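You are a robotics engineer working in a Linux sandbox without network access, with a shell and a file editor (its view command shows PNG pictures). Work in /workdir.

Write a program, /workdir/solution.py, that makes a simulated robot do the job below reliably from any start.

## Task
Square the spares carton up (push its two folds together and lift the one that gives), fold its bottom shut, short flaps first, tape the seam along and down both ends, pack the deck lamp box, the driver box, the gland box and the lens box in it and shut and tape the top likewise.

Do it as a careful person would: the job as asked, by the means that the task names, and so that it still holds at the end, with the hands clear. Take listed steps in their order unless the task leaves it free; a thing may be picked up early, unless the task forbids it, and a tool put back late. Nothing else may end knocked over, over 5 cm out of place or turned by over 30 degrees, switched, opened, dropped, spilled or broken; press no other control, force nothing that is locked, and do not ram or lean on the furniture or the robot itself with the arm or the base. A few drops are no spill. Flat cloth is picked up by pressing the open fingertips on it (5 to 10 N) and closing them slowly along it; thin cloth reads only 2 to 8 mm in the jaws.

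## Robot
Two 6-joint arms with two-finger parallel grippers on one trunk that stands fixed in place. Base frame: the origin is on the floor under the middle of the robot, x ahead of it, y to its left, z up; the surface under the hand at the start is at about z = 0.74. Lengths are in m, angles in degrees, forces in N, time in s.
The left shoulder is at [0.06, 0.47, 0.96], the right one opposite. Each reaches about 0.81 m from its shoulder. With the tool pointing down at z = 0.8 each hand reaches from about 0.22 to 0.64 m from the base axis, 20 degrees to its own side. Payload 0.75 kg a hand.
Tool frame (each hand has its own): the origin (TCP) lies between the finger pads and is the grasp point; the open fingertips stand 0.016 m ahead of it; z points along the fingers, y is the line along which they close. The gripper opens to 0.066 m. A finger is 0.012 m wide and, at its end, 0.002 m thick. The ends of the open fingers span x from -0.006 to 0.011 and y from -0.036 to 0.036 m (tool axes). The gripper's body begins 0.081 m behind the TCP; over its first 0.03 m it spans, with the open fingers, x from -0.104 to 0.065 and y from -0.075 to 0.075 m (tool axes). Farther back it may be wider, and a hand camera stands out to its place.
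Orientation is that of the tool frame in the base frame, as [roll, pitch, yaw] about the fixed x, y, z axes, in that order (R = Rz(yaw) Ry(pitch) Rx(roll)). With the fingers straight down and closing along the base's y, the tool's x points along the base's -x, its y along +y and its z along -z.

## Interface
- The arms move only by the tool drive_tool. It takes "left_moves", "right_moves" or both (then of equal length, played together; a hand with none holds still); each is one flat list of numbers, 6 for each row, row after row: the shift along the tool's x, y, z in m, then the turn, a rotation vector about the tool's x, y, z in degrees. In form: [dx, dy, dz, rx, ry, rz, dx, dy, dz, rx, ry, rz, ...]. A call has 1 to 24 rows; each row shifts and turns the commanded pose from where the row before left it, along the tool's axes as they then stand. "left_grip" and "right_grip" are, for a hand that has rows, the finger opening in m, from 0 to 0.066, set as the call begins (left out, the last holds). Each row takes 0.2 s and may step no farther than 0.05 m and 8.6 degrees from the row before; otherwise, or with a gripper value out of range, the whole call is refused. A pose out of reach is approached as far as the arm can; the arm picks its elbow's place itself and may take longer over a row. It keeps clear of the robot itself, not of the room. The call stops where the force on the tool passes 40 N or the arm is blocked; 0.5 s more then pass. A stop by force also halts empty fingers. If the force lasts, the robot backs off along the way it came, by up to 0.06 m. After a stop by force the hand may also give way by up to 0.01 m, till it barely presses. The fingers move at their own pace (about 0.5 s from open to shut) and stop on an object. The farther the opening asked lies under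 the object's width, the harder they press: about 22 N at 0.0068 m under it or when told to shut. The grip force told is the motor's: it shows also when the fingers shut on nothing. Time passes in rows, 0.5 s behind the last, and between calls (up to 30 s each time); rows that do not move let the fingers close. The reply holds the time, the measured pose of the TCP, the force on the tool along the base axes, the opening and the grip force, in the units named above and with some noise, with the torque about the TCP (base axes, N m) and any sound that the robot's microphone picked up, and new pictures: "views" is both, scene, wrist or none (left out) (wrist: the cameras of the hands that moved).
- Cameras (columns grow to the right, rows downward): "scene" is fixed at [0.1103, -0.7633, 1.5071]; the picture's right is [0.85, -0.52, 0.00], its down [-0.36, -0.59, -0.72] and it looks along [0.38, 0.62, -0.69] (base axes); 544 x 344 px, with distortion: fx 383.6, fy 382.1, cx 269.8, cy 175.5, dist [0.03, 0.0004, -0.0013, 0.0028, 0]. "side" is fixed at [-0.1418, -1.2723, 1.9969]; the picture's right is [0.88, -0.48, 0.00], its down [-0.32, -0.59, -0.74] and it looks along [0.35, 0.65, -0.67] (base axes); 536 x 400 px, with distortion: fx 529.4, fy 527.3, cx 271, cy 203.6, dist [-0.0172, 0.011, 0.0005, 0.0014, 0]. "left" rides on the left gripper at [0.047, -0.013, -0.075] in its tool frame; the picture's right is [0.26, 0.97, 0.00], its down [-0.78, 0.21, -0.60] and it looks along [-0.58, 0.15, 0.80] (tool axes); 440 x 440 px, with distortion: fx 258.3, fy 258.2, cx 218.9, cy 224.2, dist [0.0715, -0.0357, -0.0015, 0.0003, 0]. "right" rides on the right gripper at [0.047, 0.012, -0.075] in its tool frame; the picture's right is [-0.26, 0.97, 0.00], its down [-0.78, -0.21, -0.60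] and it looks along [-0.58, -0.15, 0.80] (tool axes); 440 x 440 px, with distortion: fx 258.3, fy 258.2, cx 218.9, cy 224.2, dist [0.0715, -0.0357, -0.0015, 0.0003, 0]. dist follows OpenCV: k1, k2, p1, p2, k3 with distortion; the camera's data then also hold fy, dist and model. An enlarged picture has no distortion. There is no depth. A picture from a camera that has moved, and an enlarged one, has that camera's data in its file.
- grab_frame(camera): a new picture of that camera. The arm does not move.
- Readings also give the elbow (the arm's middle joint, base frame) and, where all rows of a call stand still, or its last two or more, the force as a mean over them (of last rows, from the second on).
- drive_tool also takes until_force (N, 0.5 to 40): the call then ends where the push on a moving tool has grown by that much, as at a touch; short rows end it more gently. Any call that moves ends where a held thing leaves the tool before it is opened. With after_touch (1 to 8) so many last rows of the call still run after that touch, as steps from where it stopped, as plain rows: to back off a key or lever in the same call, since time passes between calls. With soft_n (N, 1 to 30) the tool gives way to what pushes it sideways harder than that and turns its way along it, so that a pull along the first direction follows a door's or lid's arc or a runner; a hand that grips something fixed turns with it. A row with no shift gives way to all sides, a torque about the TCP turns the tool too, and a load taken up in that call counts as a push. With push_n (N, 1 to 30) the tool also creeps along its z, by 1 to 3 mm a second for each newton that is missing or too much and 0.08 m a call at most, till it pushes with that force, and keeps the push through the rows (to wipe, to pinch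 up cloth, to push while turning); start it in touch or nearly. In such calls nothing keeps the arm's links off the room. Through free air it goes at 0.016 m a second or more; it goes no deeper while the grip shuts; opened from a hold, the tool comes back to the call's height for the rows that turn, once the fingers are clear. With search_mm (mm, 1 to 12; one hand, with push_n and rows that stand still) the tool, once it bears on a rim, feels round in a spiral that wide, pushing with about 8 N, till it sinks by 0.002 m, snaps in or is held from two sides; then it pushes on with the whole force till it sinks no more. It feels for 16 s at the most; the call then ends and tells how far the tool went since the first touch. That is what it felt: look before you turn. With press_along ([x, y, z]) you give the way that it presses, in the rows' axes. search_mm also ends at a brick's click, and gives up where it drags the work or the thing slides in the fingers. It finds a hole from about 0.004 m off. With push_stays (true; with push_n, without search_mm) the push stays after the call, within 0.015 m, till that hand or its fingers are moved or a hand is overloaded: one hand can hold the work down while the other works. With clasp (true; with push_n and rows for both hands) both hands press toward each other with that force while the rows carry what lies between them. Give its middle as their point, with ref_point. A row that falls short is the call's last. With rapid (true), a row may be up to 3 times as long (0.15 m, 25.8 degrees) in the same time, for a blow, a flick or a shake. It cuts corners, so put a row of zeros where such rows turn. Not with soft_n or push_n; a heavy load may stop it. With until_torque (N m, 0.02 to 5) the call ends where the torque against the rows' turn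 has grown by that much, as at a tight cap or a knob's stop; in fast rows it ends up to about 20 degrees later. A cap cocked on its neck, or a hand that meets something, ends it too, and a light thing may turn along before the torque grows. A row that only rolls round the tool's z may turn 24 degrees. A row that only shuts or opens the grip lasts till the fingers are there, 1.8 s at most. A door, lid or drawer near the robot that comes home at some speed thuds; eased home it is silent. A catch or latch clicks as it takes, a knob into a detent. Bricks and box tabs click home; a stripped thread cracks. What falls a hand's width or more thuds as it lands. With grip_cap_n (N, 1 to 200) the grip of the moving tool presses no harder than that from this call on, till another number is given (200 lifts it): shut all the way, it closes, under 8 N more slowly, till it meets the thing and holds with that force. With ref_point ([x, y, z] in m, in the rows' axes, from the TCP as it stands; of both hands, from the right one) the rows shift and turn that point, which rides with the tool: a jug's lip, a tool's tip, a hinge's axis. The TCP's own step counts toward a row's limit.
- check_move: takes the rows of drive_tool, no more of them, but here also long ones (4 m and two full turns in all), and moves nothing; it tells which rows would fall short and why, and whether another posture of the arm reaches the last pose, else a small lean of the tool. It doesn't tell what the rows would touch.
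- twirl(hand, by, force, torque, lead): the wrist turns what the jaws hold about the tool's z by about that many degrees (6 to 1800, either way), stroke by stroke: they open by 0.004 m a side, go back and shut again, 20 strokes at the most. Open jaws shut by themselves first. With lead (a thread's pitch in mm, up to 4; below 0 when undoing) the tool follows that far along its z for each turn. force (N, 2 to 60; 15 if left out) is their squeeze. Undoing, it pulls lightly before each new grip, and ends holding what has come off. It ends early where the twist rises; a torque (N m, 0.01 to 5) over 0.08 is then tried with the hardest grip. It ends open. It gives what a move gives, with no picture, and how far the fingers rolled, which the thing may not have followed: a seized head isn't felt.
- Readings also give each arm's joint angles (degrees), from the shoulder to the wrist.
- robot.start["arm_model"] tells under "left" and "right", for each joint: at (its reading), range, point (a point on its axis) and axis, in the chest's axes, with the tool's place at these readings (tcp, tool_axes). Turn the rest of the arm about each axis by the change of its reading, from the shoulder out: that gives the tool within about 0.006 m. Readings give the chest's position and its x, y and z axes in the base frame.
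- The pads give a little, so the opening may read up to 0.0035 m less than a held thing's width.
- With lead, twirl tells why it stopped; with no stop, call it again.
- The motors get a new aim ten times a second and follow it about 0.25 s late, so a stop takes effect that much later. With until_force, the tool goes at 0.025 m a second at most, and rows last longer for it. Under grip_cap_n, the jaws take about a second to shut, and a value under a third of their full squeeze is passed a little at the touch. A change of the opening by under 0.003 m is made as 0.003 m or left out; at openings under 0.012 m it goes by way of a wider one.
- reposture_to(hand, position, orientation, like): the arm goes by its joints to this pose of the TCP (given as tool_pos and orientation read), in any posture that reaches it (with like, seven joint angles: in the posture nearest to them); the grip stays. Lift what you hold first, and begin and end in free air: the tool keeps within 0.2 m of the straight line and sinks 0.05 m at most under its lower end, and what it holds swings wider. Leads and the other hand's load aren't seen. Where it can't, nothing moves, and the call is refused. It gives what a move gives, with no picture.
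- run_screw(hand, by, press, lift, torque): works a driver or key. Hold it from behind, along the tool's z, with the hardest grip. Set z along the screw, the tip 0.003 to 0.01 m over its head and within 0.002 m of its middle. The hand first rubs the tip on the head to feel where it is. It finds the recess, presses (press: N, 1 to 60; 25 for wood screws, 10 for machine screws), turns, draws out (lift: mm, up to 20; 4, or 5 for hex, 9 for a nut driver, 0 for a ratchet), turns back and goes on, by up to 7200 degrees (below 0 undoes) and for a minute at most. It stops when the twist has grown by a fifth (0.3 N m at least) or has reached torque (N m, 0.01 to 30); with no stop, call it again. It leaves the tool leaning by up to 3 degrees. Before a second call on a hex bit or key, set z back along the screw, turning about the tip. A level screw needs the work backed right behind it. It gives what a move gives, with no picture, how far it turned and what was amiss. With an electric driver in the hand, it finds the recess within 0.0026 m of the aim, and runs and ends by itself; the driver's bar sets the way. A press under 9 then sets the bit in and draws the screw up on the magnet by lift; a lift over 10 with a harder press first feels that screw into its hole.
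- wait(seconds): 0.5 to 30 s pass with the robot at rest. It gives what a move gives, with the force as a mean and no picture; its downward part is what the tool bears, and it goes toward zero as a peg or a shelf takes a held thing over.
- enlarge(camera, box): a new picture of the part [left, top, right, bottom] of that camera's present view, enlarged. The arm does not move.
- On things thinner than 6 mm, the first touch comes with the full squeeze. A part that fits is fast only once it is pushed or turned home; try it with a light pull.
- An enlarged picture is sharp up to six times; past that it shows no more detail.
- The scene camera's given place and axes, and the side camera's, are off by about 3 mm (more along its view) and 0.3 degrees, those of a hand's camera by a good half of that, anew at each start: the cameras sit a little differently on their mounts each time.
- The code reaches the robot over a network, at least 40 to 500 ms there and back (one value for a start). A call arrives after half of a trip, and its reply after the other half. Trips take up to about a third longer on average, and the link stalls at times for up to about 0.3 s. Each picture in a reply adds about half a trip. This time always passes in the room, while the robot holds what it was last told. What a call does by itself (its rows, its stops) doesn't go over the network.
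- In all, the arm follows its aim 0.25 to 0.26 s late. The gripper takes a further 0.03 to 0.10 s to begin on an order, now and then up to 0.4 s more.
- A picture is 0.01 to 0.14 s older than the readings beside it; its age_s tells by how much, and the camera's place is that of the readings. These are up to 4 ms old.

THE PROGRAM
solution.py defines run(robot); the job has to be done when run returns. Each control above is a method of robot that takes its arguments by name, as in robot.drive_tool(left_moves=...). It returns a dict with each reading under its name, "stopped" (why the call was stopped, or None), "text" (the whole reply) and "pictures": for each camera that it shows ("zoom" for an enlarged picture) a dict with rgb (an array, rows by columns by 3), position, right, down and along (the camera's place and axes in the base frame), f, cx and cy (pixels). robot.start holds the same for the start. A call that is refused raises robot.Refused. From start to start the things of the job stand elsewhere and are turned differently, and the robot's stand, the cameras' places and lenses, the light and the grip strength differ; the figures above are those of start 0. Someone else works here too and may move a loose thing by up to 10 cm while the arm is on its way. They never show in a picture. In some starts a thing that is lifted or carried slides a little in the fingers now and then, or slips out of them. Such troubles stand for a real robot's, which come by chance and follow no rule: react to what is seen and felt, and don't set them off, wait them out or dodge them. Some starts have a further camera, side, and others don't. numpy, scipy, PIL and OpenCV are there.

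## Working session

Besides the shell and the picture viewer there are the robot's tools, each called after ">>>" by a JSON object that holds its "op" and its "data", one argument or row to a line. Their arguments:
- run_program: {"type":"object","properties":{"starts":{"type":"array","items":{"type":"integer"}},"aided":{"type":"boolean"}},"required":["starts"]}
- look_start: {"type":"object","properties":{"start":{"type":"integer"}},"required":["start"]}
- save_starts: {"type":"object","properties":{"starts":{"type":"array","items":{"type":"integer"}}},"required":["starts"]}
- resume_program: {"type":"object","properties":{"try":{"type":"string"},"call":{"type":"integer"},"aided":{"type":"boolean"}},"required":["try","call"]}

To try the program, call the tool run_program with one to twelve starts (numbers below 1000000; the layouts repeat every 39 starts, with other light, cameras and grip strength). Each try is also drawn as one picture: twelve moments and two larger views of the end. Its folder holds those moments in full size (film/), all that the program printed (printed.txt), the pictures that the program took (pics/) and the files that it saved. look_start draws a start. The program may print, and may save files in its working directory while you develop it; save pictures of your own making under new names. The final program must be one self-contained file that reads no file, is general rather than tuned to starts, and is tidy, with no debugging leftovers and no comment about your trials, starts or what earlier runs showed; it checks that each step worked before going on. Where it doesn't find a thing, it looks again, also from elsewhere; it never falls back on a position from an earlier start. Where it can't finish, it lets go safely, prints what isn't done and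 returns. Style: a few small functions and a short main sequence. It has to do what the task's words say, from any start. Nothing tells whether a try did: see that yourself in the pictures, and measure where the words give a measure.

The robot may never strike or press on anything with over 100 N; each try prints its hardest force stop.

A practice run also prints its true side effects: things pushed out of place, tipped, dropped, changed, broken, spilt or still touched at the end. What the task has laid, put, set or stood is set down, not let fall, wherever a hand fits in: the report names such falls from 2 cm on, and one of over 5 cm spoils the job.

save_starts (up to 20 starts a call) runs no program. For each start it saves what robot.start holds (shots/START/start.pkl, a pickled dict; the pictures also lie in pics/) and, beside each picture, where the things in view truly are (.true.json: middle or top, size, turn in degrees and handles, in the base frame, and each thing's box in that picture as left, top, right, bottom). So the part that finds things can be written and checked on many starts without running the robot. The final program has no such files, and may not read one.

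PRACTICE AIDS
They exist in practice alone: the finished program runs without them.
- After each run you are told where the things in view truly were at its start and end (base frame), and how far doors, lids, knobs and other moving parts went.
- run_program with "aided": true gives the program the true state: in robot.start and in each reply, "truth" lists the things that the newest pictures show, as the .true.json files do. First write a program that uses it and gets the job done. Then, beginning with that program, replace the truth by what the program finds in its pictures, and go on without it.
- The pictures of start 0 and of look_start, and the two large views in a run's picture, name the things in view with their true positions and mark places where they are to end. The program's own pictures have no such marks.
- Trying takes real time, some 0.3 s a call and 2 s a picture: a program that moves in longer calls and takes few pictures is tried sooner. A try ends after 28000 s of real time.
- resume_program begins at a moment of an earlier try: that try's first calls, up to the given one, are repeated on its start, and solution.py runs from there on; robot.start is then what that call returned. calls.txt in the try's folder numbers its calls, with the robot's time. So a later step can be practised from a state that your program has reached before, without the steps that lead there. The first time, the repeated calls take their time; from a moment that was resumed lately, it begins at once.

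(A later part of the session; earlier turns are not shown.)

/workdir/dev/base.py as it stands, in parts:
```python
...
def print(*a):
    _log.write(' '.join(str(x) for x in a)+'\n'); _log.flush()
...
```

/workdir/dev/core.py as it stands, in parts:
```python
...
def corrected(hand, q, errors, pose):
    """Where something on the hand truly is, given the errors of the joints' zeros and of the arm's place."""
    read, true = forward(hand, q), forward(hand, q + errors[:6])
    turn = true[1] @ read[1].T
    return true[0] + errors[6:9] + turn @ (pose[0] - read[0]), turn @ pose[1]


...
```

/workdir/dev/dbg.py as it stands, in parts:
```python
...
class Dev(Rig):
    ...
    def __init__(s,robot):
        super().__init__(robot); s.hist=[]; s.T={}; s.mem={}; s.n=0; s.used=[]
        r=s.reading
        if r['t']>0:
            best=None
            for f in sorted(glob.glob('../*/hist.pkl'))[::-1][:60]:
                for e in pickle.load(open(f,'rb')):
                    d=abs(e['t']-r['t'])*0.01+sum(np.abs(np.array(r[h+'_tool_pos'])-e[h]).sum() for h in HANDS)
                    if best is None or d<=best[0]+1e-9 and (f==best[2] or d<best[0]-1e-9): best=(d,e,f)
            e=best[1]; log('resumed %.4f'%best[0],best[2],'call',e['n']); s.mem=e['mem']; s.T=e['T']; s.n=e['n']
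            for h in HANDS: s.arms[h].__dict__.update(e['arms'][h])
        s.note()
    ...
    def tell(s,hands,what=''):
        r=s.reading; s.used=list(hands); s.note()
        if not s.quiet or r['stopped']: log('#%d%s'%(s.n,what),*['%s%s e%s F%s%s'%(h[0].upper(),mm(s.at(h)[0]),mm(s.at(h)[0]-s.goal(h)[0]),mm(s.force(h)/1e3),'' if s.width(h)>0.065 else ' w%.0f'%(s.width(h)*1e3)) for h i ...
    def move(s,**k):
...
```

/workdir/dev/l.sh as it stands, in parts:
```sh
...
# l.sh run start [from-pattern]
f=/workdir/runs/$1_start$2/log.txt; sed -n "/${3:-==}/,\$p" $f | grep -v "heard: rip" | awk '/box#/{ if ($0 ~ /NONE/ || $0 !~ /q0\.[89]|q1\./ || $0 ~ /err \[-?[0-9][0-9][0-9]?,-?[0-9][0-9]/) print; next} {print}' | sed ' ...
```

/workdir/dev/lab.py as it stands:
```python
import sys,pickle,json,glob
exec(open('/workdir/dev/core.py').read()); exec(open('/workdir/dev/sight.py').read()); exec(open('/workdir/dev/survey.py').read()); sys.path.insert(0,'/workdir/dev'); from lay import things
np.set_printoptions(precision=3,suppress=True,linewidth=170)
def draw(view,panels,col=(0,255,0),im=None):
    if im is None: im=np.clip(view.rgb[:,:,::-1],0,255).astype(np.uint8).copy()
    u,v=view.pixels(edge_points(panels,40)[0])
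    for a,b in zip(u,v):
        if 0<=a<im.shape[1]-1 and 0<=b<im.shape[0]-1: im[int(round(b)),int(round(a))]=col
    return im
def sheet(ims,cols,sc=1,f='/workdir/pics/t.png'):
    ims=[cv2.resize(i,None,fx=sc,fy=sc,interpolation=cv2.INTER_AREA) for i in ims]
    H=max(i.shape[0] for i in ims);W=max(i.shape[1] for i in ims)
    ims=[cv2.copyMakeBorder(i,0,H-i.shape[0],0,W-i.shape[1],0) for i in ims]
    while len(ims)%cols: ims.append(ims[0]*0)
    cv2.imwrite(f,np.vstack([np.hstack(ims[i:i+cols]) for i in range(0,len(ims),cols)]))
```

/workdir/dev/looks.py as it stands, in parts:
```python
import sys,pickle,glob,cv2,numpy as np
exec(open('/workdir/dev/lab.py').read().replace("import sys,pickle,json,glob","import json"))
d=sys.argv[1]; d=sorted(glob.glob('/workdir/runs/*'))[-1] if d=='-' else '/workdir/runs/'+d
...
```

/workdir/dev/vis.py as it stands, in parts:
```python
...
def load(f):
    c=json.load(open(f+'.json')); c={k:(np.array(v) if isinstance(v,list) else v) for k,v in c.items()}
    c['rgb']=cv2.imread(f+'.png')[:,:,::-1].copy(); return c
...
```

```bash
cd /workdir; cat > /tmp/h.py <<'E'
import sys,pickle,numpy as np
exec(open('/workdir/dev/lab.py').read())
H=pickle.load(open('/workdir/runs/'+sys.argv[1]+'/hist.pkl','rb'))
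a,b=int(sys.argv[2]),int(sys.argv[3]); I=lambda v,s=1:str(np.round(np.array(v)*s).astype(int).tolist()).replace(' ','')
last=None
for e in H:
    if a<=e['n']<=b and e['n']!=last:
        last=e['n']; o=[]
        for h in e['used']:
            A=e['arms'][h]; p=corrected(h,e['q'][h],A['errors'],(np.array(e[h]),np.eye(3)))[0]
            o.append('%s%s e%s F%s'%(h[0].upper(),I(p,1e3),I(p-A['goal'][0],1e3),I(e['F'][h][:3])))
        for n in sys.argv[4:]:
            for k,t in e['T'].items():
                if k.startswith(n): o.append('%s%s%s'%(''.join(w[0] for w in k.split()),I(t['centre'],1e3),' %.0f'%t['now'] if 'now' in t else ' y%d t%d'%(t['yaw'],t['tilt'])))
        print(e['n'],'%.0f'%e['t'],*o)
E
python3 /tmp/h.py 074_start7 118 129 "left wall" "right wall"; echo; python3 /tmp/h.py 074_start0 103 114 "left wall" "right wall"; echo;  python3 /tmp/h.py 074_start0 189 226 "spares" "red"
```

```text
119 188 L[369,100,873] e[-6,-10,18] F[1,-1,2] R[367,-296,870] e[0,-1,2] F[0,1,2] lw[374,2,748] 2 rw[369,-218,744] 2
120 190 L[371,97,787] e[-4,-12,16] F[0,-1,2] R[367,-296,786] e[0,-1,3] F[0,0,0] lw[374,2,748] 2 rw[369,-218,744] 2
121 191 L[369,97,767] e[-6,-12,15] F[-4,4,2] R[366,-297,767] e[-1,-2,4] F[-17,-8,23] lw[374,2,748] 2 rw[369,-218,744] 2
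122 192 L[371,97,784] e[-4,-12,16] F[3,-3,-2] R[365,-298,766] e[-2,-2,-1] F[-1,0,-3] lw[374,2,748] 2 rw[369,-218,744] 2
123 196 L[368,72,786] e[-6,-13,17] F[-4,3,2] R[368,-214,881] e[0,-1,-2] F[0,-1,-3] lw[378,16,748] 2 rw[369,-204,744] 2
124 199 L[371,77,786] e[-4,-15,18] F[1,-1,2] R[376,-128,897] e[0,0,0] F[-4,-5,0] lw[378,16,748] 2 rw[369,-204,744] 2
125 201 L[373,213,929] e[-3,-9,11] F[3,-2,-3] lw[378,16,748] 2 rw[369,-204,744] 2
127 208 R[377,-16,855] e[0,0,1] F[-3,-6,0] lw[378,16,748] 2 rw[369,-204,744] 2
128 213 R[376,-150,970] e[0,0,-1] F[0,0,-2] lw[378,16,748] 2 rw[369,-204,744] 2
129 216 L[241,169,1102] e[-6,2,12] F[-4,4,-5] R[245,-229,1089] e[-1,0,-1] F[4,4,2] lw[378,16,748] 2 rw[369,-204,744] 2

104 159 L[387,110,856] e[0,1,0] F[0,0,2] R[361,-294,870] e[2,1,2] F[0,0,2] lw[369,10,748] 2 rw[357,-210,744] 2
105 160 L[390,109,772] e[2,1,1] F[1,-2,2] R[361,-295,785] e[1,0,2] F[0,1,1] lw[369,10,748] 2 rw[357,-210,744] 2
106 161 L[390,110,759] e[2,2,7] F[-10,9,15] R[359,-296,764] e[0,-1,1] F[-11,-6,13] lw[369,10,748] 2 rw[357,-210,744] 2
107 162 L[390,110,761] e[2,2,1] F[4,-3,-4] R[359,-296,764] e[-1,-1,0] F[0,0,-3] lw[369,10,748] 2 rw[357,-210,744] 2
108 167 L[389,90,759] e[3,5,-1] F[-3,9,5] R[365,-218,879] e[1,-5,-1] F[0,-4,-2] lw[373,37,801] 46 rw[359,-186,806] 46
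109 170 L[390,95,760] e[3,3,0] F[1,1,1] R[379,-127,905] e[2,1,10] F[-6,-6,10] lw[376,83,825] 89 rw[364,-140,819] 89
110 172 L[396,222,911] e[2,2,1] F[1,-1,-2] lw[377,85,819] 87 rw[364,-138,819] 87
112 179 R[387,-16,860] e[3,1,9] F[-4,-8,8] lw[383,147,795] 135 rw[369,-75,798] 135
113 184 R[375,-150,970] e[0,1,1] F[0,0,-4] lw[378,88,819] 87 rw[363,-135,819] 87
114 186 L[253,169,1090] e[1,2,0] F[-3,4,-3] R[252,-228,1091] e[0,1,1] F[3,4,2] lw[378,88,819] 87 rw[363,-135,819] 87

190 325 L[353,-89,1033] e[0,2,4] F[3,-6,1] sc[284,-142,866] y-62 t90 rtg[492,-375,1033] y138 t80
191 326 L[353,-90,986] e[1,1,3] F[1,1,3] sc[284,-142,866] y-62 t90 rtg[492,-375,1033] y138 t80
192 329 L[356,-99,935] e[3,-8,37] F[1,-1,17] sc[284,-142,866] y-62 t90 rtg[491,-375,1032] y138 t80
193 333 R[525,-398,897] e[-1,0,-1] F[-4,0,-1] sc[284,-142,866] y-62 t90 rtg[498,-369,871] y120 t83
194 334 R[517,-382,898] e[0,0,0] F[4,0,-9] sc[284,-142,866] y-62 t90 rtg[490,-353,872] y120 t84
195 335 R[516,-379,899] e[1,0,1] F[4,0,-9] sc[284,-142,866] y-62 t90 rtg[489,-350,873] y120 t84
196 335 R[514,-375,898] e[0,1,1] F[5,0,-8] sc[284,-142,866] y-62 t90 rtg[488,-347,872] y120 t84
197 336 R[514,-375,898] e[1,-1,1] F[4,-2,-8] sc[284,-142,866] y-62 t90 rtg[487,-346,872] y120 t84
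198 337 R[513,-375,898] e[2,-4,1] F[5,-2,-8] sc[284,-142,866] y-62 t90 rtg[487,-346,872] y119 t84
199 338 R[512,-375,898] e[3,-7,1] F[6,-5,-9] sc[284,-142,866] y-62 t90 rtg[487,-346,872] y119 t84
201 347 R[436,-233,1122] e[0,0,0] F[-1,-2,-2] sc[284,-142,866] y-62 t90 rtg[433,-247,1085] y-16 t90
202 348 R[434,-232,1108] e[-1,2,-1] F[0,0,-1] sc[284,-142,866] y-62 t90 rtg[432,-246,1072] y-35 t90
203 349 R[435,-235,1103] e[-1,-1,8] F[2,-2,6] sc[284,-142,866] y-62 t90 rtg[433,-249,1067] y-24 t91
204 350 R[437,-235,1090] e[1,-2,1] F[2,-1,-2] sc[284,-142,866] y-62 t90 rtg[435,-251,1054] y-53 t91
205 351 R[438,-235,1076] e[2,-1,0] F[2,-2,-1] sc[284,-142,866] y-62 t90 rtg[436,-251,1040] y-60 t90
206 353 R[415,-192,1073] e[4,-6,-3] F[0,-9,-4] sc[284,-142,866] y-62 t90 rtg[419,-216,1039] y-46 t96
207 356 L[401,-34,948] e[-1,3,1] F[-7,6,0] sc[284,-142,866] y-62 t90 rtg[411,-197,1031] y25 t97
208 358 L[404,-43,936] e[1,-6,40] F[3,-3,21] sc[284,-142,866] y-62 t90 rtg[411,-197,1032] y25 t97
209 359 R[409,-184,1062] e[-2,2,0] F[1,2,-1] sc[284,-142,866] y-62 t90 rtg[409,-196,1018] y25 t97
210 360 R[410,-184,1048] e[-1,2,0] F[0,1,-1] sc[284,-142,866] y-62 t90 rtg[410,-196,1005] y28 t97
211 361 R[409,-184,1035] e[-1,2,-1] F[1,1,-1] sc[284,-142,866] y-62 t90 rtg[409,-196,991] y28 t97
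212 362 R[409,-184,1021] e[-1,2,0] F[1,2,-2] sc[284,-142,866] y-62 t90 rtg[410,-196,978] y29 t97
213 364 R[383,-125,1019] e[9,-10,-2] F[1,-11,-2] sc[284,-142,866] y-62 t90 rtg[386,-148,979] y-37 t97
214 365 R[381,-124,1014] e[8,-9,9] F[5,-6,8] sc[284,-142,866] y-62 t90 rtg[386,-146,974] y-34 t98
215 366 R[381,-124,1003] e[8,-9,3] F[5,-6,5] sc[284,-142,866] y-62 t90 rtg[385,-147,963] y-38 t97
216 367 R[382,-126,993] e[9,-11,5] F[4,-8,4] sc[284,-142,866] y-62 t90 rtg[385,-149,953] y-41 t96
217 368 R[382,-127,990] e[9,-12,11] F[3,-9,12] sc[284,-142,866] y-62 t90 rtg[386,-150,950] y-39 t96
218 370 R[361,-73,990] e[20,-18,11] F[7,-18,12] sc[284,-142,866] y-62 t90 rtg[364,-98,950] y-44 t96
221 384 R[256,149,990] e[-1,1,12] F[0,9,-3] sc[284,-142,866] y-62 t90 rtg[269,103,1003] y-61 t75
222 385 R[258,144,989] e[-1,2,11] F[1,9,-2] sc[284,-142,866] y-62 t90 rtg[271,98,1002] y-61 t75
223 386 R[261,139,990] e[-1,2,11] F[0,9,-4] sc[284,-142,866] y-62 t90 rtg[274,93,1002] y-61 t75
224 386 R[265,133,989] e[0,2,11] F[0,8,-2] sc[284,-142,866] y-62 t90 rtg[277,87,1002] y-61 t75
225 387 R[268,128,989] e[0,2,10] F[0,8,-3] sc[284,-142,866] y-62 t90 rtg[280,82,1002] y-61 t75
226 388 R[269,123,988] e[-1,2,10] F[2,8,-2] sc[284,-142,866] y-62 t90 rtg[282,77,1001] y-61 t75
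```

View /workdir/runs/074_start26/film.png

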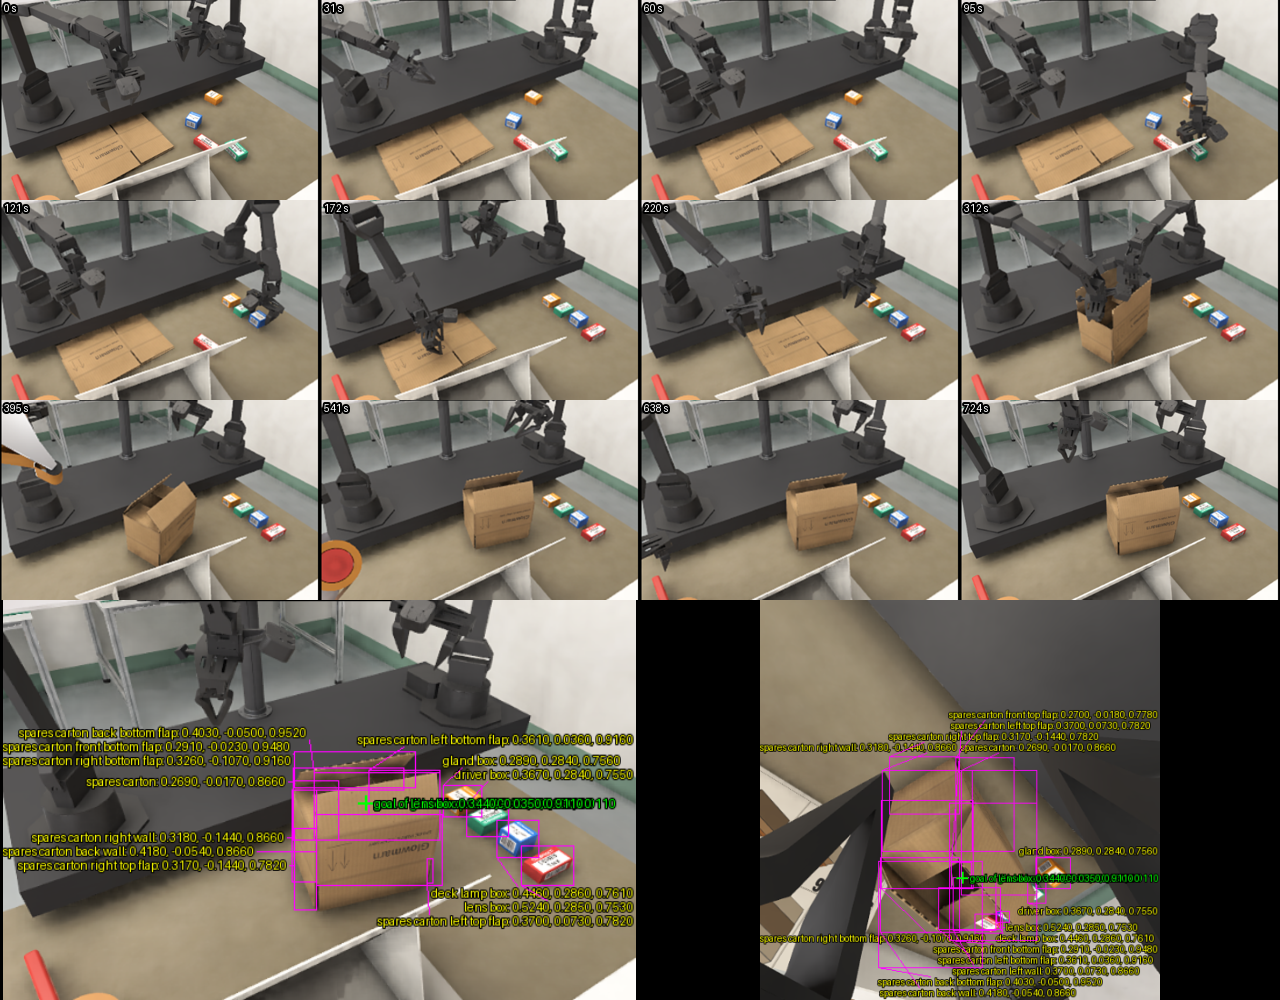

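```bash
cd /workdir; python3 /tmp/h.py 074_start26 164 182 "spares carton" "front bottom" "back bottom"; echo;  python3 /tmp/h.py 074_start0 148 166 "spares carton" "front bottom" "back bottom"; echo; python3 /tmp/h.py 074_start26 199 220 "spares carton" "front bottom" "back bottom" "red"; echo; python3 /tmp/h.py 074_start17 55 68 "driver"
```

```text
165 332 L[419,-71,1049] e[1,0,-2] F[-7,8,-3] R[211,-176,1053] e[2,1,1] F[1,-1,3] sc[235,-154,866] y-67 t90 fbf[235,-154,955] 0 bbf[377,-96,955] 0
166 333 L[414,-70,978] e[1,3,-2] F[2,-2,3] R[216,-177,983] e[2,-2,1] F[1,0,2] sc[235,-154,866] y-67 t90 fbf[235,-154,955] 0 bbf[377,-96,955] 0
167 335 L[391,-82,983] e[1,1,3] F[6,-9,1] R[236,-167,982] e[-1,-1,0] F[-3,-3,-1] sc[236,-153,867] y-67 t90 fbf[236,-153,956] 0 bbf[379,-96,955] 0
168 336 L[385,-84,982] e[6,3,5] F[8,-6,2] R[246,-161,982] e[-2,-1,-1] F[-5,-4,-2] sc[239,-151,866] y-66 t90 fbf[242,-149,955] 6 bbf[379,-95,955] 4
169 337 L[378,-87,981] e[14,7,7] F[9,-5,1] R[255,-155,981] e[-5,1,0] F[-10,-6,1] sc[239,-149,866] y-67 t90 fbf[247,-146,954] 13 bbf[376,-97,955] 10
170 338 L[374,-88,980] e[19,10,8] F[13,-4,2] R[257,-156,980] e[-6,2,0] F[-10,-5,0] sc[239,-150,866] y-67 t90 fbf[248,-146,954] 15 bbf[373,-97,954] 15
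171 340 L[357,-99,978] e[19,6,13] F[9,-5,4] R[270,-153,977] e[-6,1,2] F[-9,-5,4] sc[239,-150,866] y-67 t90 fbf[256,-143,950] 30 bbf[362,-101,949] 34
172 341 L[340,-105,967] e[11,1,16] F[7,-4,4] R[281,-147,967] e[-4,2,4] F[-7,-5,4] sc[240,-150,866] y-67 t90 fbf[265,-139,944] 44 bbf[354,-104,939] 55
173 342 L[338,-103,960] e[1,-2,13] F[1,-4,8] R[283,-147,968] e[0,4,6] F[1,3,6] sc[243,-149,866] y-67 t90 fbf[268,-139,945] 43 bbf[355,-103,935] 62
174 343 L[348,-98,958] e[1,0,7] F[-3,7,3] R[279,-149,962] e[0,3,3] F[2,2,3] sc[253,-145,867] y-67 t90 fbf[272,-137,949] 33 bbf[364,-99,934] 63
175 344 L[348,-99,950] e[10,3,6] F[4,2,6] R[283,-145,954] e[-4,3,4] F[-9,-6,6] sc[257,-145,866] y-67 t90 fbf[280,-135,945] 42 bbf[366,-100,929] 71
176 345 L[342,-101,953] e[12,5,8] F[8,-4,2] R[285,-144,953] e[-6,4,4] F[-10,-6,5] sc[258,-144,866] y-67 t90 fbf[283,-133,944] 45 bbf[367,-99,929] 71
177 347 L[331,-108,937] e[8,2,8] F[3,3,7] R[293,-141,944] e[-5,6,9] F[-6,-2,14] sc[259,-144,866] y-67 t90 fbf[291,-131,935] 62 bbf[366,-99,920] 85
178 350 L[331,-108,936] e[8,2,7] F[3,0,6] R[293,-141,944] e[-5,6,9] F[-7,1,13] sc[259,-144,866] y-67 t90 fbf[291,-131,934] 63 bbf[366,-99,920] 85
179 352 L[356,-97,973] e[2,0,3] F[0,1,-4] R[274,-150,969] e[1,1,-2] F[4,3,-1] sc[261,-144,866] y-67 t90 fbf[281,-135,949] 34 bbf[375,-96,940] 52
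180 354 L[382,-84,1044] e[1,2,-3] F[-5,8,-3] R[246,-160,1048] e[0,2,0] F[0,0,-3] sc[260,-144,866] y-67 t90 fbf[280,-135,949] 34 bbf[376,-95,943] 48
181 358 L[187,73,1091] e[0,-1,1] F[2,-7,3] R[186,-321,1089] e[-1,2,-1] F[3,3,3] sc[260,-144,866] y-67 t90 fbf[280,-135,949] 34 bbf[376,-95,943] 48
182 360 L[186,74,1091] e[-1,1,1] F[2,-6,2] R[185,-323,1089] e[-2,1,-1] F[2,2,1] sc[260,-144,866] y-67 t90 fbf[280,-135,949] 34 bbf[376,-95,943] 48

149 256 L[457,-49,1050] e[1,1,0] F[-6,5,-3] R[261,-177,1052] e[1,0,0] F[1,0,3] sc[278,-145,866] y-61 t90 fbf[278,-145,955] 0 bbf[414,-73,955] 0
150 258 L[453,-53,980] e[0,0,-1] F[2,-1,2] R[266,-174,983] e[2,0,1] F[0,0,2] sc[278,-145,866] y-61 t90 fbf[278,-145,955] 0 bbf[414,-73,955] 0
151 259 L[431,-63,982] e[1,2,1] F[6,-6,0] R[285,-163,982] e[-1,0,0] F[-4,-3,0] sc[281,-143,866] y-60 t90 fbf[281,-143,955] 1 bbf[417,-72,955] 0
152 260 L[426,-66,981] e[6,5,2] F[8,-6,0] R[295,-158,981] e[-2,-1,-1] F[-7,-5,0] sc[283,-142,866] y-61 t90 fbf[287,-139,955] 7 bbf[416,-73,955] 5
153 261 L[423,-69,981] e[9,6,2] F[8,-4,-1] R[296,-157,982] e[-2,-1,-2] F[-7,-5,-2] sc[282,-142,868] y-61 t90 fbf[288,-139,956] 8 bbf[415,-74,955] 8
154 262 L[419,-71,981] e[18,10,5] F[11,-3,1] R[304,-151,981] e[-4,0,-1] F[-10,-5,0] sc[283,-142,866] y-61 t90 fbf[293,-137,954] 16 bbf[413,-76,954] 12
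155 262 L[414,-74,981] e[21,12,8] F[12,-2,2] R[306,-151,981] e[-5,1,0] F[-10,-6,1] sc[283,-143,866] y-61 t90 fbf[294,-137,953] 18 bbf[409,-77,954] 18
156 263 L[392,-86,979] e[14,7,14] F[9,-4,4] R[318,-146,976] e[-4,1,2] F[-9,-5,3] sc[283,-143,866] y-62 t90 fbf[302,-133,949] 33 bbf[397,-82,947] 40
157 264 L[396,-80,966] e[11,8,8] F[2,5,5] R[319,-146,976] e[-2,2,3] F[-2,0,3] sc[283,-143,866] y-62 t90 fbf[302,-133,949] 34 bbf[395,-83,944] 44
158 265 L[396,-82,970] e[8,7,5] F[-1,7,2] R[318,-147,975] e[-1,1,3] F[1,1,3] sc[284,-143,866] y-62 t90 fbf[302,-133,949] 33 bbf[396,-82,945] 42
159 266 L[395,-86,966] e[13,7,7] F[3,5,6] R[325,-141,965] e[-3,1,3] F[-8,-6,3] sc[284,-143,866] y-62 t90 fbf[308,-130,944] 46 bbf[394,-83,943] 48
160 267 L[384,-92,954] e[15,6,10] F[7,-1,6] R[333,-137,953] e[-5,2,3] F[-9,-4,3] sc[284,-143,866] y-62 t90 fbf[314,-127,934] 63 bbf[389,-86,933] 65
161 268 L[377,-93,937] e[13,4,10] F[5,0,7] R[339,-134,940] e[-4,4,4] F[-4,-2,7] sc[284,-143,866] y-62 t90 fbf[317,-125,924] 79 bbf[386,-87,921] 83
162 272 L[375,-94,935] e[11,4,8] F[3,1,4] R[339,-134,938] e[-3,3,2] F[-4,0,5] sc[284,-143,866] y-62 t90 fbf[317,-125,924] 80 bbf[386,-87,920] 85
163 273 L[397,-81,972] e[1,2,2] F[-1,0,-4] R[321,-144,973] e[1,1,1] F[5,3,0] sc[284,-142,866] y-62 t90 fbf[307,-130,945] 44 bbf[394,-82,943] 47
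164 274 L[421,-68,1048] e[0,1,1] F[-5,7,-2] R[296,-158,1047] e[1,0,-1] F[0,0,-3] sc[284,-142,866] y-62 t90 fbf[307,-130,945] 44 bbf[394,-82,943] 47
165 278 L[232,86,1090] e[1,2,0] F[3,-6,1] R[232,-314,1090] e[0,-1,0] F[4,2,2] sc[284,-142,866] y-62 t90 fbf[307,-130,945] 44 bbf[394,-82,943] 47
166 280 L[232,87,1090] e[0,3,0] F[2,-4,1] R[231,-314,1090] e[0,-1,0] F[-1,0,-1] sc[284,-142,866] y-62 t90 fbf[307,-130,945] 44 bbf[394,-82,943] 47

199 402 L[325,-94,1027] e[-3,-1,-2] F[2,-2,2] sc[260,-144,866] y-67 t90 fbf[280,-135,949] 34 bbf[376,-95,943] 48 rtg[446,-386,1028] y120 t86
200 403 L[328,-95,988] e[-1,-2,4] F[1,0,4] sc[256,-146,866] y-67 t90 fbf[276,-137,948] 36 bbf[371,-98,943] 48 rtg[446,-386,1028] y120 t86
201 406 L[329,-99,915] e[1,-5,17] F[-1,0,12] sc[225,-166,867] y-65 t90 fbf[245,-157,948] 36 bbf[334,-117,935] 63 rtg[446,-386,1027] y120 t86
202 410 R[475,-413,905] e[0,0,0] F[-3,-1,0] sc[225,-166,867] y-65 t90 fbf[245,-157,948] 36 bbf[334,-117,934] 63 rtg[450,-385,876] y115 t84
203 411 R[470,-398,905] e[2,-3,-1] F[3,-1,-9] sc[224,-165,867] y-65 t90 fbf[245,-155,948] 36 bbf[334,-117,934] 63 rtg[445,-369,876] y115 t84
204 412 R[470,-397,905] e[3,-5,0] F[5,-3,-10] sc[223,-162,867] y-65 t90 fbf[243,-152,948] 36 bbf[334,-117,934] 63 rtg[445,-368,877] y114 t84
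205 413 R[469,-398,906] e[3,-8,1] F[5,-4,-8] sc[223,-162,867] y-65 t90 fbf[243,-152,948] 36 bbf[334,-117,934] 63 rtg[445,-369,877] y114 t84
206 414 R[469,-398,906] e[4,-10,1] F[7,-6,-8] sc[223,-162,867] y-65 t90 fbf[243,-152,948] 36 bbf[334,-117,934] 63 rtg[445,-369,877] y114 t85
207 415 R[468,-397,907] e[5,-13,2] F[7,-8,-8] sc[223,-162,867] y-65 t90 fbf[243,-152,948] 36 bbf[334,-117,934] 63 rtg[444,-369,878] y114 t85
208 416 R[468,-397,907] e[5,-15,2] F[8,-9,-7] sc[223,-162,867] y-65 t90 fbf[243,-152,948] 36 bbf[334,-117,934] 64 rtg[444,-369,878] y114 t85
209 417 R[467,-397,907] e[5,-18,2] F[8,-12,-8] sc[223,-161,867] y-65 t90 fbf[243,-152,948] 36 bbf[334,-117,934] 64 rtg[443,-369,878] y114 t85
210 418 R[466,-397,907] e[6,-21,2] F[8,-14,-8] sc[223,-161,867] y-65 t90 fbf[244,-152,948] 36 bbf[335,-117,934] 64 rtg[443,-369,878] y113 t85
211 420 R[466,-397,908] e[7,-24,3] F[8,-16,-7] sc[224,-161,866] y-65 t90 fbf[244,-151,948] 36 bbf[335,-117,934] 64 rtg[442,-369,878] y113 t85
212 421 R[465,-397,908] e[8,-26,3] F[9,-20,-8] sc[224,-160,866] y-65 t90 fbf[244,-151,948] 36 bbf[335,-116,934] 64 rtg[442,-369,878] y113 t85
214 431 R[399,-238,1124] e[2,-3,0] F[-2,-8,-3] sc[224,-159,866] y-65 t90 fbf[244,-150,948] 36 bbf[335,-116,934] 64 rtg[402,-259,1078] y-11 t97
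215 433 R[397,-236,1115] e[0,-1,5] F[1,-2,3] sc[224,-159,866] y-65 t90 fbf[244,-150,948] 36 bbf[335,-116,934] 64 rtg[401,-257,1069] y-13 t97
216 434 R[398,-236,1100] e[1,-1,0] F[2,-4,0] sc[224,-159,867] y-65 t90 fbf[244,-150,948] 36 bbf[335,-116,934] 64 rtg[402,-259,1056] y-25 t96
217 435 R[398,-237,1086] e[1,-2,-1] F[2,-3,0] sc[224,-159,867] y-65 t90 fbf[244,-150,948] 36 bbf[335,-116,934] 64 rtg[402,-260,1041] y-25 t96
218 436 R[399,-237,1071] e[1,-2,-1] F[2,-3,0] sc[224,-159,867] y-65 t90 fbf[244,-150,948] 36 bbf[335,-116,934] 64 rtg[402,-259,1026] y-25 t96
219 439 R[380,-192,1068] e[4,-7,-3] F[0,-10,-2] sc[224,-159,867] y-66 t90 fbf[244,-150,948] 36 bbf[335,-116,934] 64 rtg[387,-225,1028] y-49 t97
220 441 L[347,-71,973] e[0,0,0] F[2,-4,0] sc[201,-113,877] y-78 t92 fbf[224,-113,959] 33 bbf[349,-85,961] 7 rtg[395,-193,1017] y31 t117

55 100 L[365,286,868] e[0,1,0] F[1,0,-3] db[225,43,755] y113 t0
56 102 L[226,47,867] e[-2,0,2] F[-3,5,0] db[225,43,755] y113 t0
57 107 L[352,111,777] e[0,-1,1] F[-5,4,2] db[264,-24,755] y112 t0
58 109 L[355,109,874] e[3,-3,-1] F[0,0,-2] db[264,-24,755] y112 t0
59 110 R[331,-360,999] e[1,0,-1] F[4,2,1] db[264,-24,755] y112 t0
60 114 L[228,303,1079] e[-1,-1,1] F[1,0,-1] db[264,-24,755] y112 t0
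61 116 L[228,304,1080] e[-1,1,3] F[1,-1,-1] db[264,-24,755] y112 t0
63 121 L[268,-23,868] e[-1,-1,3] F[-4,6,0] db[264,-24,755] y112 t0
64 126 L[361,77,786] e[-1,-5,10] F[3,-6,2] db[359,74,755] y112 t0
65 127 L[363,82,875] e[1,0,0] F[0,-1,-3] db[360,75,755] y112 t0
66 128 R[329,-361,999] e[-1,-1,-1] F[2,1,-1] db[360,75,755] y112 t0
67 132 L[230,302,1077] e[1,-2,0] F[3,-2,2] db[360,75,755] y112 t0
68 134 L[229,302,1078] e[1,-1,0] F[-1,0,-1] db[360,75,755] y112 t0
```

```bash
cd /workdir/dev; wc -l *.py mk.sh; cat mk.sh; cat core.py
```

```text
    89 aid.py
    99 aid_072.py
   138 base.py
    22 body.py
   105 chk.py
   377 core.py
    88 dbg.py
   202 find.py
    25 fit.py
    12 grid.py
   121 job.py
    67 kin.py
    15 lab.py
    30 lay.py
     6 looks.py
    30 main.py
   442 old_steps.py
   165 sight.py
   403 steps.py
   343 steps_070.py
   397 steps_072.py
   142 survey.py
    61 things.py
    22 vis.py
     2 mk.sh
  3403 total
#!/bin/bash
cd /workdir; (cat dev/core.py dev/sight.py dev/survey.py dev/things.py dev/find.py dev/steps.py dev/job.py dev/dbg.py dev/aid.py; cat) > solution.py; python3 -m py_compile solution.py
import copy
import itertools
from contextlib import suppress
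from functools import partial

import cv2
import numpy as np
from scipy import ndimage
from scipy.optimize import least_squares
from scipy.spatial.transform import Rotation

HANDS = ("left", "right")
TABLE = 0.74
OPEN = 0.066
TIP = 0.016


class Failed(Exception):
    """A step could not be done."""


# ---------------------------------------------------------------- geometry

def vec(*values):
    return np.array(values, float)


X, Y, Z = np.eye(3)


def sin(angle):
    return np.sin(np.radians(angle))


def cos(angle):
    return np.cos(np.radians(angle))


def wrap(angle, period=360):
    return (angle + period / 2) % period - period / 2


def norm(v):
    return float(np.linalg.norm(v))


def unit(v):
    return v / norm(v)


def heading(angle):
    return vec(cos(angle), sin(angle), 0)


def azimuth(v):
    return float(np.degrees(np.arctan2(v[1], v[0])))


def spin(rotvec):
    """Rotation matrix of a rotation vector in degrees."""
    return cv2.Rodrigues(np.radians(np.asarray(rotvec, float)))[0]


def turn_of(matrix):
    return np.degrees(Rotation.from_matrix(matrix).as_rotvec())


def aim(az, el, roll=0):
    """Tool axes for fingers that point along azimuth az, el below the horizon."""
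    return spin(Z * az) @ spin(Y * (90 + el)) @ spin(Z * roll)


def tips(point, axes):
    """Tool pose that has the middle of the fingertips at the point."""
    return point - TIP * axes[:, 2], axes


def moved(pose, shift):
    return pose[0] + shift, pose[1]


def up(pose, height):
    return moved(pose, Z * height)


def steps_between(a, b, step, turn):
    return int(max(norm(b[0] - a[0]) / step, norm(turn_of(a[1].T @ b[1])) / turn)) + 1


def blend(a, b, count):
    turn = turn_of(a[1].T @ b[1])
    return [(a[0] + (b[0] - a[0]) * i / count, a[1] @ spin(turn * i / count))
            for i in range(1, count + 1)]


# -------------------------------------------------------------- kinematics

SHOULDER = {"left": vec(0.06, 0.47, 0.96), "right": vec(0.06, -0.47, 0.96)}
MIRROR = {"left": -1, "right": 1}
UPPER_ARM, FOREARM, HAND = vec(0.05955, 0, 0.3), 0.3, 0.1997
JOINT_LOW = vec(-175, -104, 2, -175, -105, -175)
JOINT_HIGH = vec(175, 70, 178, 175, 126, 175)
REACH, BODY_EDGE = 0.598, vec(0.18, 0.83)
HAND_CORNERS = np.array(list(itertools.product((-0.025, 0.045), (-0.062, 0.062), (-0.075, -0.05, -0.025))))
SAG = vec(0, 0.205, 0.12, 0.9, 0.4, 0.9)
PLAY = vec(0.17, 0.24, 0.14, 0.18, 0.27, 0.18)
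PLAY_PER_LOAD = vec(0, 0.125, 0.07, 0, 0, 0)


def chain(hand, q):
    """Elbow, wrist and tool positions and the axes of forearm, wrist and tool."""
    side = MIRROR[hand]
    upper = spin(Z * side * q[0]) @ spin(Y * q[1])
    fore = upper @ spin(Y * q[2])
    rolled = fore @ spin(Z * side * q[3])
    tool = rolled @ spin(Y * q[4]) @ spin(Z * side * q[5])
    elbow = SHOULDER[hand] + upper @ UPPER_ARM
    wrist = elbow + fore[:, 2] * FOREARM
    return elbow, wrist, wrist + tool[:, 2] * HAND, fore, rolled, tool


def forward(hand, q):
    parts = chain(hand, q)
    return parts[2], parts[5]


def stretch(hand, pose):
    return norm(pose[0] - pose[1][:, 2] * HAND - SHOULDER[hand])


def postures(hand, pose):
    """The two sets of joint angles that reach a pose, or none."""
    side, upper, span = MIRROR[hand], norm(UPPER_ARM), stretch(hand, pose)
    if not 0.15 < span < REACH:
        return []
    d = pose[0] - pose[1][:, 2] * HAND - SHOULDER[hand]
    crank = np.arctan2(UPPER_ARM[0], UPPER_ARM[2])
    lift = np.arccos((upper ** 2 + span ** 2 - FOREARM ** 2) / (2 * upper * span))
    bend = np.arccos((span ** 2 - upper ** 2 - FOREARM ** 2) / (2 * upper * FOREARM))
    q1, q2, q3 = np.degrees([np.arctan2(d[1], d[0]),
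                             np.arctan2(np.hypot(d[0], d[1]), d[2]) - lift - crank, bend + crank])
    m = (spin(Z * q1) @ spin(Y * (q2 + q3))).T @ pose[1]
    q4, q5, q6 = np.degrees([np.arctan2(m[1, 2], m[0, 2]), np.arccos(np.clip(m[2, 2], -1, 1)),
                             np.arctan2(m[2, 1], -m[2, 0])])
    return [vec(side * q1, q2, q3, side * q4, q5, side * q6),
            vec(side * q1, q2, q3, side * wrap(q4 + 180), -q5, side * wrap(q6 + 180))]


def nearest_posture(hand, pose, last):
    options = [last + wrap(q - last) for q in postures(hand, pose)]
    return min(options, key=lambda q: np.abs(q - last).sum()) if options else None


def leeway(hand, poses, q):
    """Degrees that the joints keep from their ends, and from a flip, along the poses."""
    least = min((q - JOINT_LOW).min(), (JOINT_HIGH - q).min())
    for a, b in zip(poses, poses[1:]):
        for pose in blend(a, b, steps_between(a, b, 0.02, 4)):
            last, q = q, nearest_posture(hand, pose, q)
            if q is None:
                return -360
            least = min(least, (q - JOINT_LOW).min(), (JOINT_HIGH - q).min(), 30 - np.abs(q - last).max())
    return least


def best_posture(hand, poses):
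    """Leeway and joint angles at the first pose from which the others follow best."""
    options = [(leeway(hand, poses, q), q) for q in postures(hand, poses[0])]
    return max(options, default=(-360, None), key=lambda o: min(o[0], 15) - 0.01 * np.abs(o[1][[3, 5]]).sum())


def within_reach(hand, poses):
    """Whether the arm can follow the poses, with its hand clear of the robot's own front edge."""
    corners = np.concatenate([point + HAND_CORNERS @ axes.T for point, axes in poses])
    return (max(stretch(hand, pose) for pose in poses) < REACH - 0.008 and best_posture(hand, poses)[0] > 4
            and np.hypot(*np.maximum(corners[:, ::2] - BODY_EDGE, 0).T).min() > 0.02)


def gravity(hand, q, load):
    """Torque of the arm's weight and its load (kg, place in the tool) about each joint."""
    elbow, wrist, point, fore, rolled, tool = chain(hand, q)
    side, root = MIRROR[hand], SHOULDER[hand]
    masses = [((root + elbow) / 2, 0.8, 2), ((elbow + wrist) / 2, 0.6, 3),
              (wrist + 0.075 * tool[:, 2], 0.9, 6), (point + tool @ load[1], load[0], 6)]
    axes = [(root, Z), (root, fore[:, 1]), (elbow, fore[:, 1]), (wrist, side * fore[:, 2]),
            (wrist, rolled[:, 1]), (wrist, side * tool[:, 2])]
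    return vec(*[sum(9.81 * mass * (axis[1] * (at - on)[0] - axis[0] * (at - on)[1])
                     for at, mass, joints in masses if j < joints) for j, (on, axis) in enumerate(axes)])


# ------------------------------------------------------------------ motion

NO_LOAD = (0.0, vec(0, 0, 0))


class Arm:
    """Where an arm is meant to be, and the command that gets it there despite sag and friction."""

    def __init__(self, hand, reading):
        self.hand, self.errors = hand, np.zeros(12)
        self.load, self.taken_from = NO_LOAD, None
        self.reset(reading)

    def reset(self, reading):
        """Start anew from the readings; the command is only a guess until the next move by the joints."""
        self.q, self.way, self.sure = joints_in(reading, self.hand) + self.errors[:6], np.zeros(6), False
        self.sent = self.command(self.truly(reading), self.q)

    def truly(self, reading):
        return corrected(self.hand, joints_in(reading, self.hand), self.errors, pose_in(reading, self.hand))

    def command(self, pose, q=None):
        q = nearest_posture(self.hand, pose, self.q) if q is None else q
        if q is None:
            raise Failed(f"a place is out of the {self.hand} arm's reach")
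        self.way = np.clip(self.way + (q - self.q) / 0.06, -1, 1)
        self.goal, self.q = pose, q
        torque = gravity(self.hand, q, self.load)
        lead = self.way * (PLAY + PLAY_PER_LOAD * np.abs(torque)) - SAG * torque
        return moved(forward(self.hand, q + lead - self.errors[:6]), -self.errors[6:9])

    def row_to(self, pose):
        point, axes = self.sent
        self.sent = pose
        return [float(v) for v in (*(axes.T @ (pose[0] - point)), *turn_of(axes.T @ pose[1]))]


def pose_in(reading, hand):
    return (vec(*reading[hand + "_tool_pos"]),
            Rotation.from_euler("xyz", reading[hand + "_orientation"], degrees=True).as_matrix())


def joints_in(reading, hand):
    return np.delete(reading[hand + "_joint angles"], 2)


def corrected(hand, q, errors, pose):
    """Where something on the hand truly is, given the errors of the joints' zeros and of the arm's place."""
    read, true = forward(hand, q), forward(hand, q + errors[:6])
    turn = true[1] @ read[1].T
    return true[0] + errors[6:9] + turn @ (pose[0] - read[0]), turn @ pose[1]


class Rig:
    """Both arms, moved through poses in the base frame."""

    def __init__(self, robot):
        self.robot, self.reading, self.heard = robot, robot.start, ""
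        self.arms = {hand: Arm(hand, robot.start) for hand in HANDS}

    def call(self, name, **arguments):
        self.reading = getattr(self.robot, name)(**arguments)
        self.heard += "".join(line for line in self.reading["text"].splitlines() if "heard" in line)
        return self.reading

    def goal(self, hand):
        return self.arms[hand].goal

    def at(self, hand):
        return self.arms[hand].truly(self.reading)

    def force(self, hand):
        return vec(*self.reading[hand + "_ft_force"])

    def width(self, hand):
        return self.reading[hand + "_width"]

    def holds(self, hand):
        return self.arms[hand].taken_from is not None and self.width(hand) > 0.015

    def release(self, hand, width=OPEN):
        self.arms[hand].load, self.arms[hand].taken_from = NO_LOAD, None
        self.grip(**{hand: width})

    def check(self, *hands):
        """Fail if the last call didn't run to its end; the hands then start anew from where they are."""
        if self.reading["stopped"] or "out of reach" in self.reading["text"]:
            for hand in hands:
                self.arms[hand].reset(self.reading)
            raise Failed(f"a move was cut short ({self.reading['stopped'] or 'out of reach'})")

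    def rows_to(self, commands):
        count = max(steps_between(self.arms[hand].sent, pose, 0.049, 8.5) for hand, pose in commands.items())
        legs = {hand: blend(self.arms[hand].sent, pose, count) for hand, pose in commands.items()}
        return [{hand: self.arms[hand].row_to(leg[i]) for hand, leg in legs.items()} for i in range(count)]

    def play(self, rows, **extra):
        for i in range(0, len(rows), 24):
            self.call("drive_tool", **{hand + "_moves": [v for row in rows[i:i + 24] for v in row[hand]]
                                       for hand in rows[0]}, **extra)
            self.check(*rows[0])

    def move(self, step=0.04, turn=7.5, rest=0, grips=None, squeeze=None, **paths):
        """Take the named hands through their poses together."""
        paths, rows = {hand: path if isinstance(path, list) else [path] for hand, path in paths.items()}, []
        for hand, path in paths.items():
            if leeway(hand, [self.goal(hand)] + path, self.arms[hand].q) == -360:
                raise Failed(f"a place is out of the {hand} arm's reach")
        for i in range(max(map(len, paths.values()))):
            ends = {hand: path[min(i, len(path) - 1)] for hand, path in paths.items()}
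            count = max(steps_between(self.goal(hand), end, step, turn) for hand, end in ends.items())
            for poses in zip(*[blend(self.goal(hand), end, count) for hand, end in ends.items()]):
                rows += self.rows_to({hand: self.arms[hand].command(pose) for hand, pose in zip(ends, poses)})
        self.play(rows + [{hand: [0.0] * 6 for hand in paths}] * rest, **({"grip_cap_n": squeeze} if squeeze else {}),
                  **{hand + "_grip": width for hand, width in (grips or {}).items()})

    def shift(self, step=0.04, **shifts):
        self.move(step=step, **{hand: moved(self.goal(hand), by) for hand, by in shifts.items()})

    def grip(self, squeeze=200, **widths):
        self.move(rest=2 if squeeze == 200 else 6, grips=widths, squeeze=squeeze, **{hand: self.goal(hand) for hand in widths})

    def settle(self, tolerance=0.002, **poses):
        """Take out what the readings still show between the hands and these poses."""
        for _ in range(2):
            errors = {hand: pose[0] - self.at(hand)[0] for hand, pose in poses.items()}
            errors = {hand: np.clip(e, -0.015, 0.015) for hand, e in errors.items() if norm(e) > tolerance}
            if errors:
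                self.shift(**errors)

    def follow(self, limit=0.035, **paths):
        """Take the hands through their poses against a resistance, leading them by as much as they lag."""
        leads = {hand: np.zeros(3) for hand in paths}
        for poses in zip(*paths.values()):
            poses = dict(zip(paths, poses))
            for _ in range(3):
                self.move(step=0.012, turn=4, **{hand: moved(poses[hand], leads[hand]) for hand in paths})
                lags = {hand: poses[hand][0] - self.at(hand)[0] for hand in paths}
                for hand, lag in lags.items():
                    leads[hand] = (leads[hand] + lag) * min(1, limit / (norm(leads[hand] + lag) + 1e-9))
                if max(map(norm, lags.values())) < 0.006:
                    break
            else:
                if max(map(norm, lags.values())) > 0.012:
                    return False
        return True

    def swing(self, hand, q):
        """Go by the joints to these angles; in halves where the way is too curved."""
        ahead = copy.copy(self.arms[hand])
        ahead.sent = ahead.command(forward(hand, q), q)
        angles = Rotation.from_matrix(ahead.sent[1]).as_euler("xyz", degrees=True)
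        try:
            self.call("reposture_to", hand=hand, position=ahead.sent[0].tolist(),
                      orientation=angles.tolist(), like=np.insert(q, 2, 0).tolist())
        except self.robot.Refused:
            if np.abs(q - self.arms[hand].q).max() < 20:
                raise Failed(f"the {hand} arm can't get to a place") from None
            self.swing(hand, (q + self.arms[hand].q) / 2)
            return self.swing(hand, q)
        ahead.sure, self.arms[hand] = True, ahead
        self.check(hand)

    def reposture(self, hand, *poses):
        """Go by the joints to the first pose, in the posture that suits the others."""
        q = best_posture(hand, poses)[1]
        if q is None:
            raise Failed(f"a place is out of the {hand} arm's reach")
        self.swing(hand, q)

    def travel(self, **paths):
        """Take the hands through free air to their first poses, ready to follow the others."""
        straight = {hand: path[0] for hand, path in paths.items() if self.arms[hand].sure
                    and leeway(hand, [self.goal(hand), *path], self.arms[hand].q) > min(8, best_posture(hand, path)[0] - 1)}
        for hand in paths:
            if hand not in straight:
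                self.reposture(hand, *paths[hand])
        if straight:
            self.move(**straight)

    def look(self, camera):
        """A new picture, with its camera where it truly is."""
        view = View(self.robot.grab_frame(camera=camera)["pictures"][camera])
        if camera in HANDS:
            view.mount(camera, joints_in(self.reading, camera))
            view.correct(self.arms[camera].errors)
        return view
```

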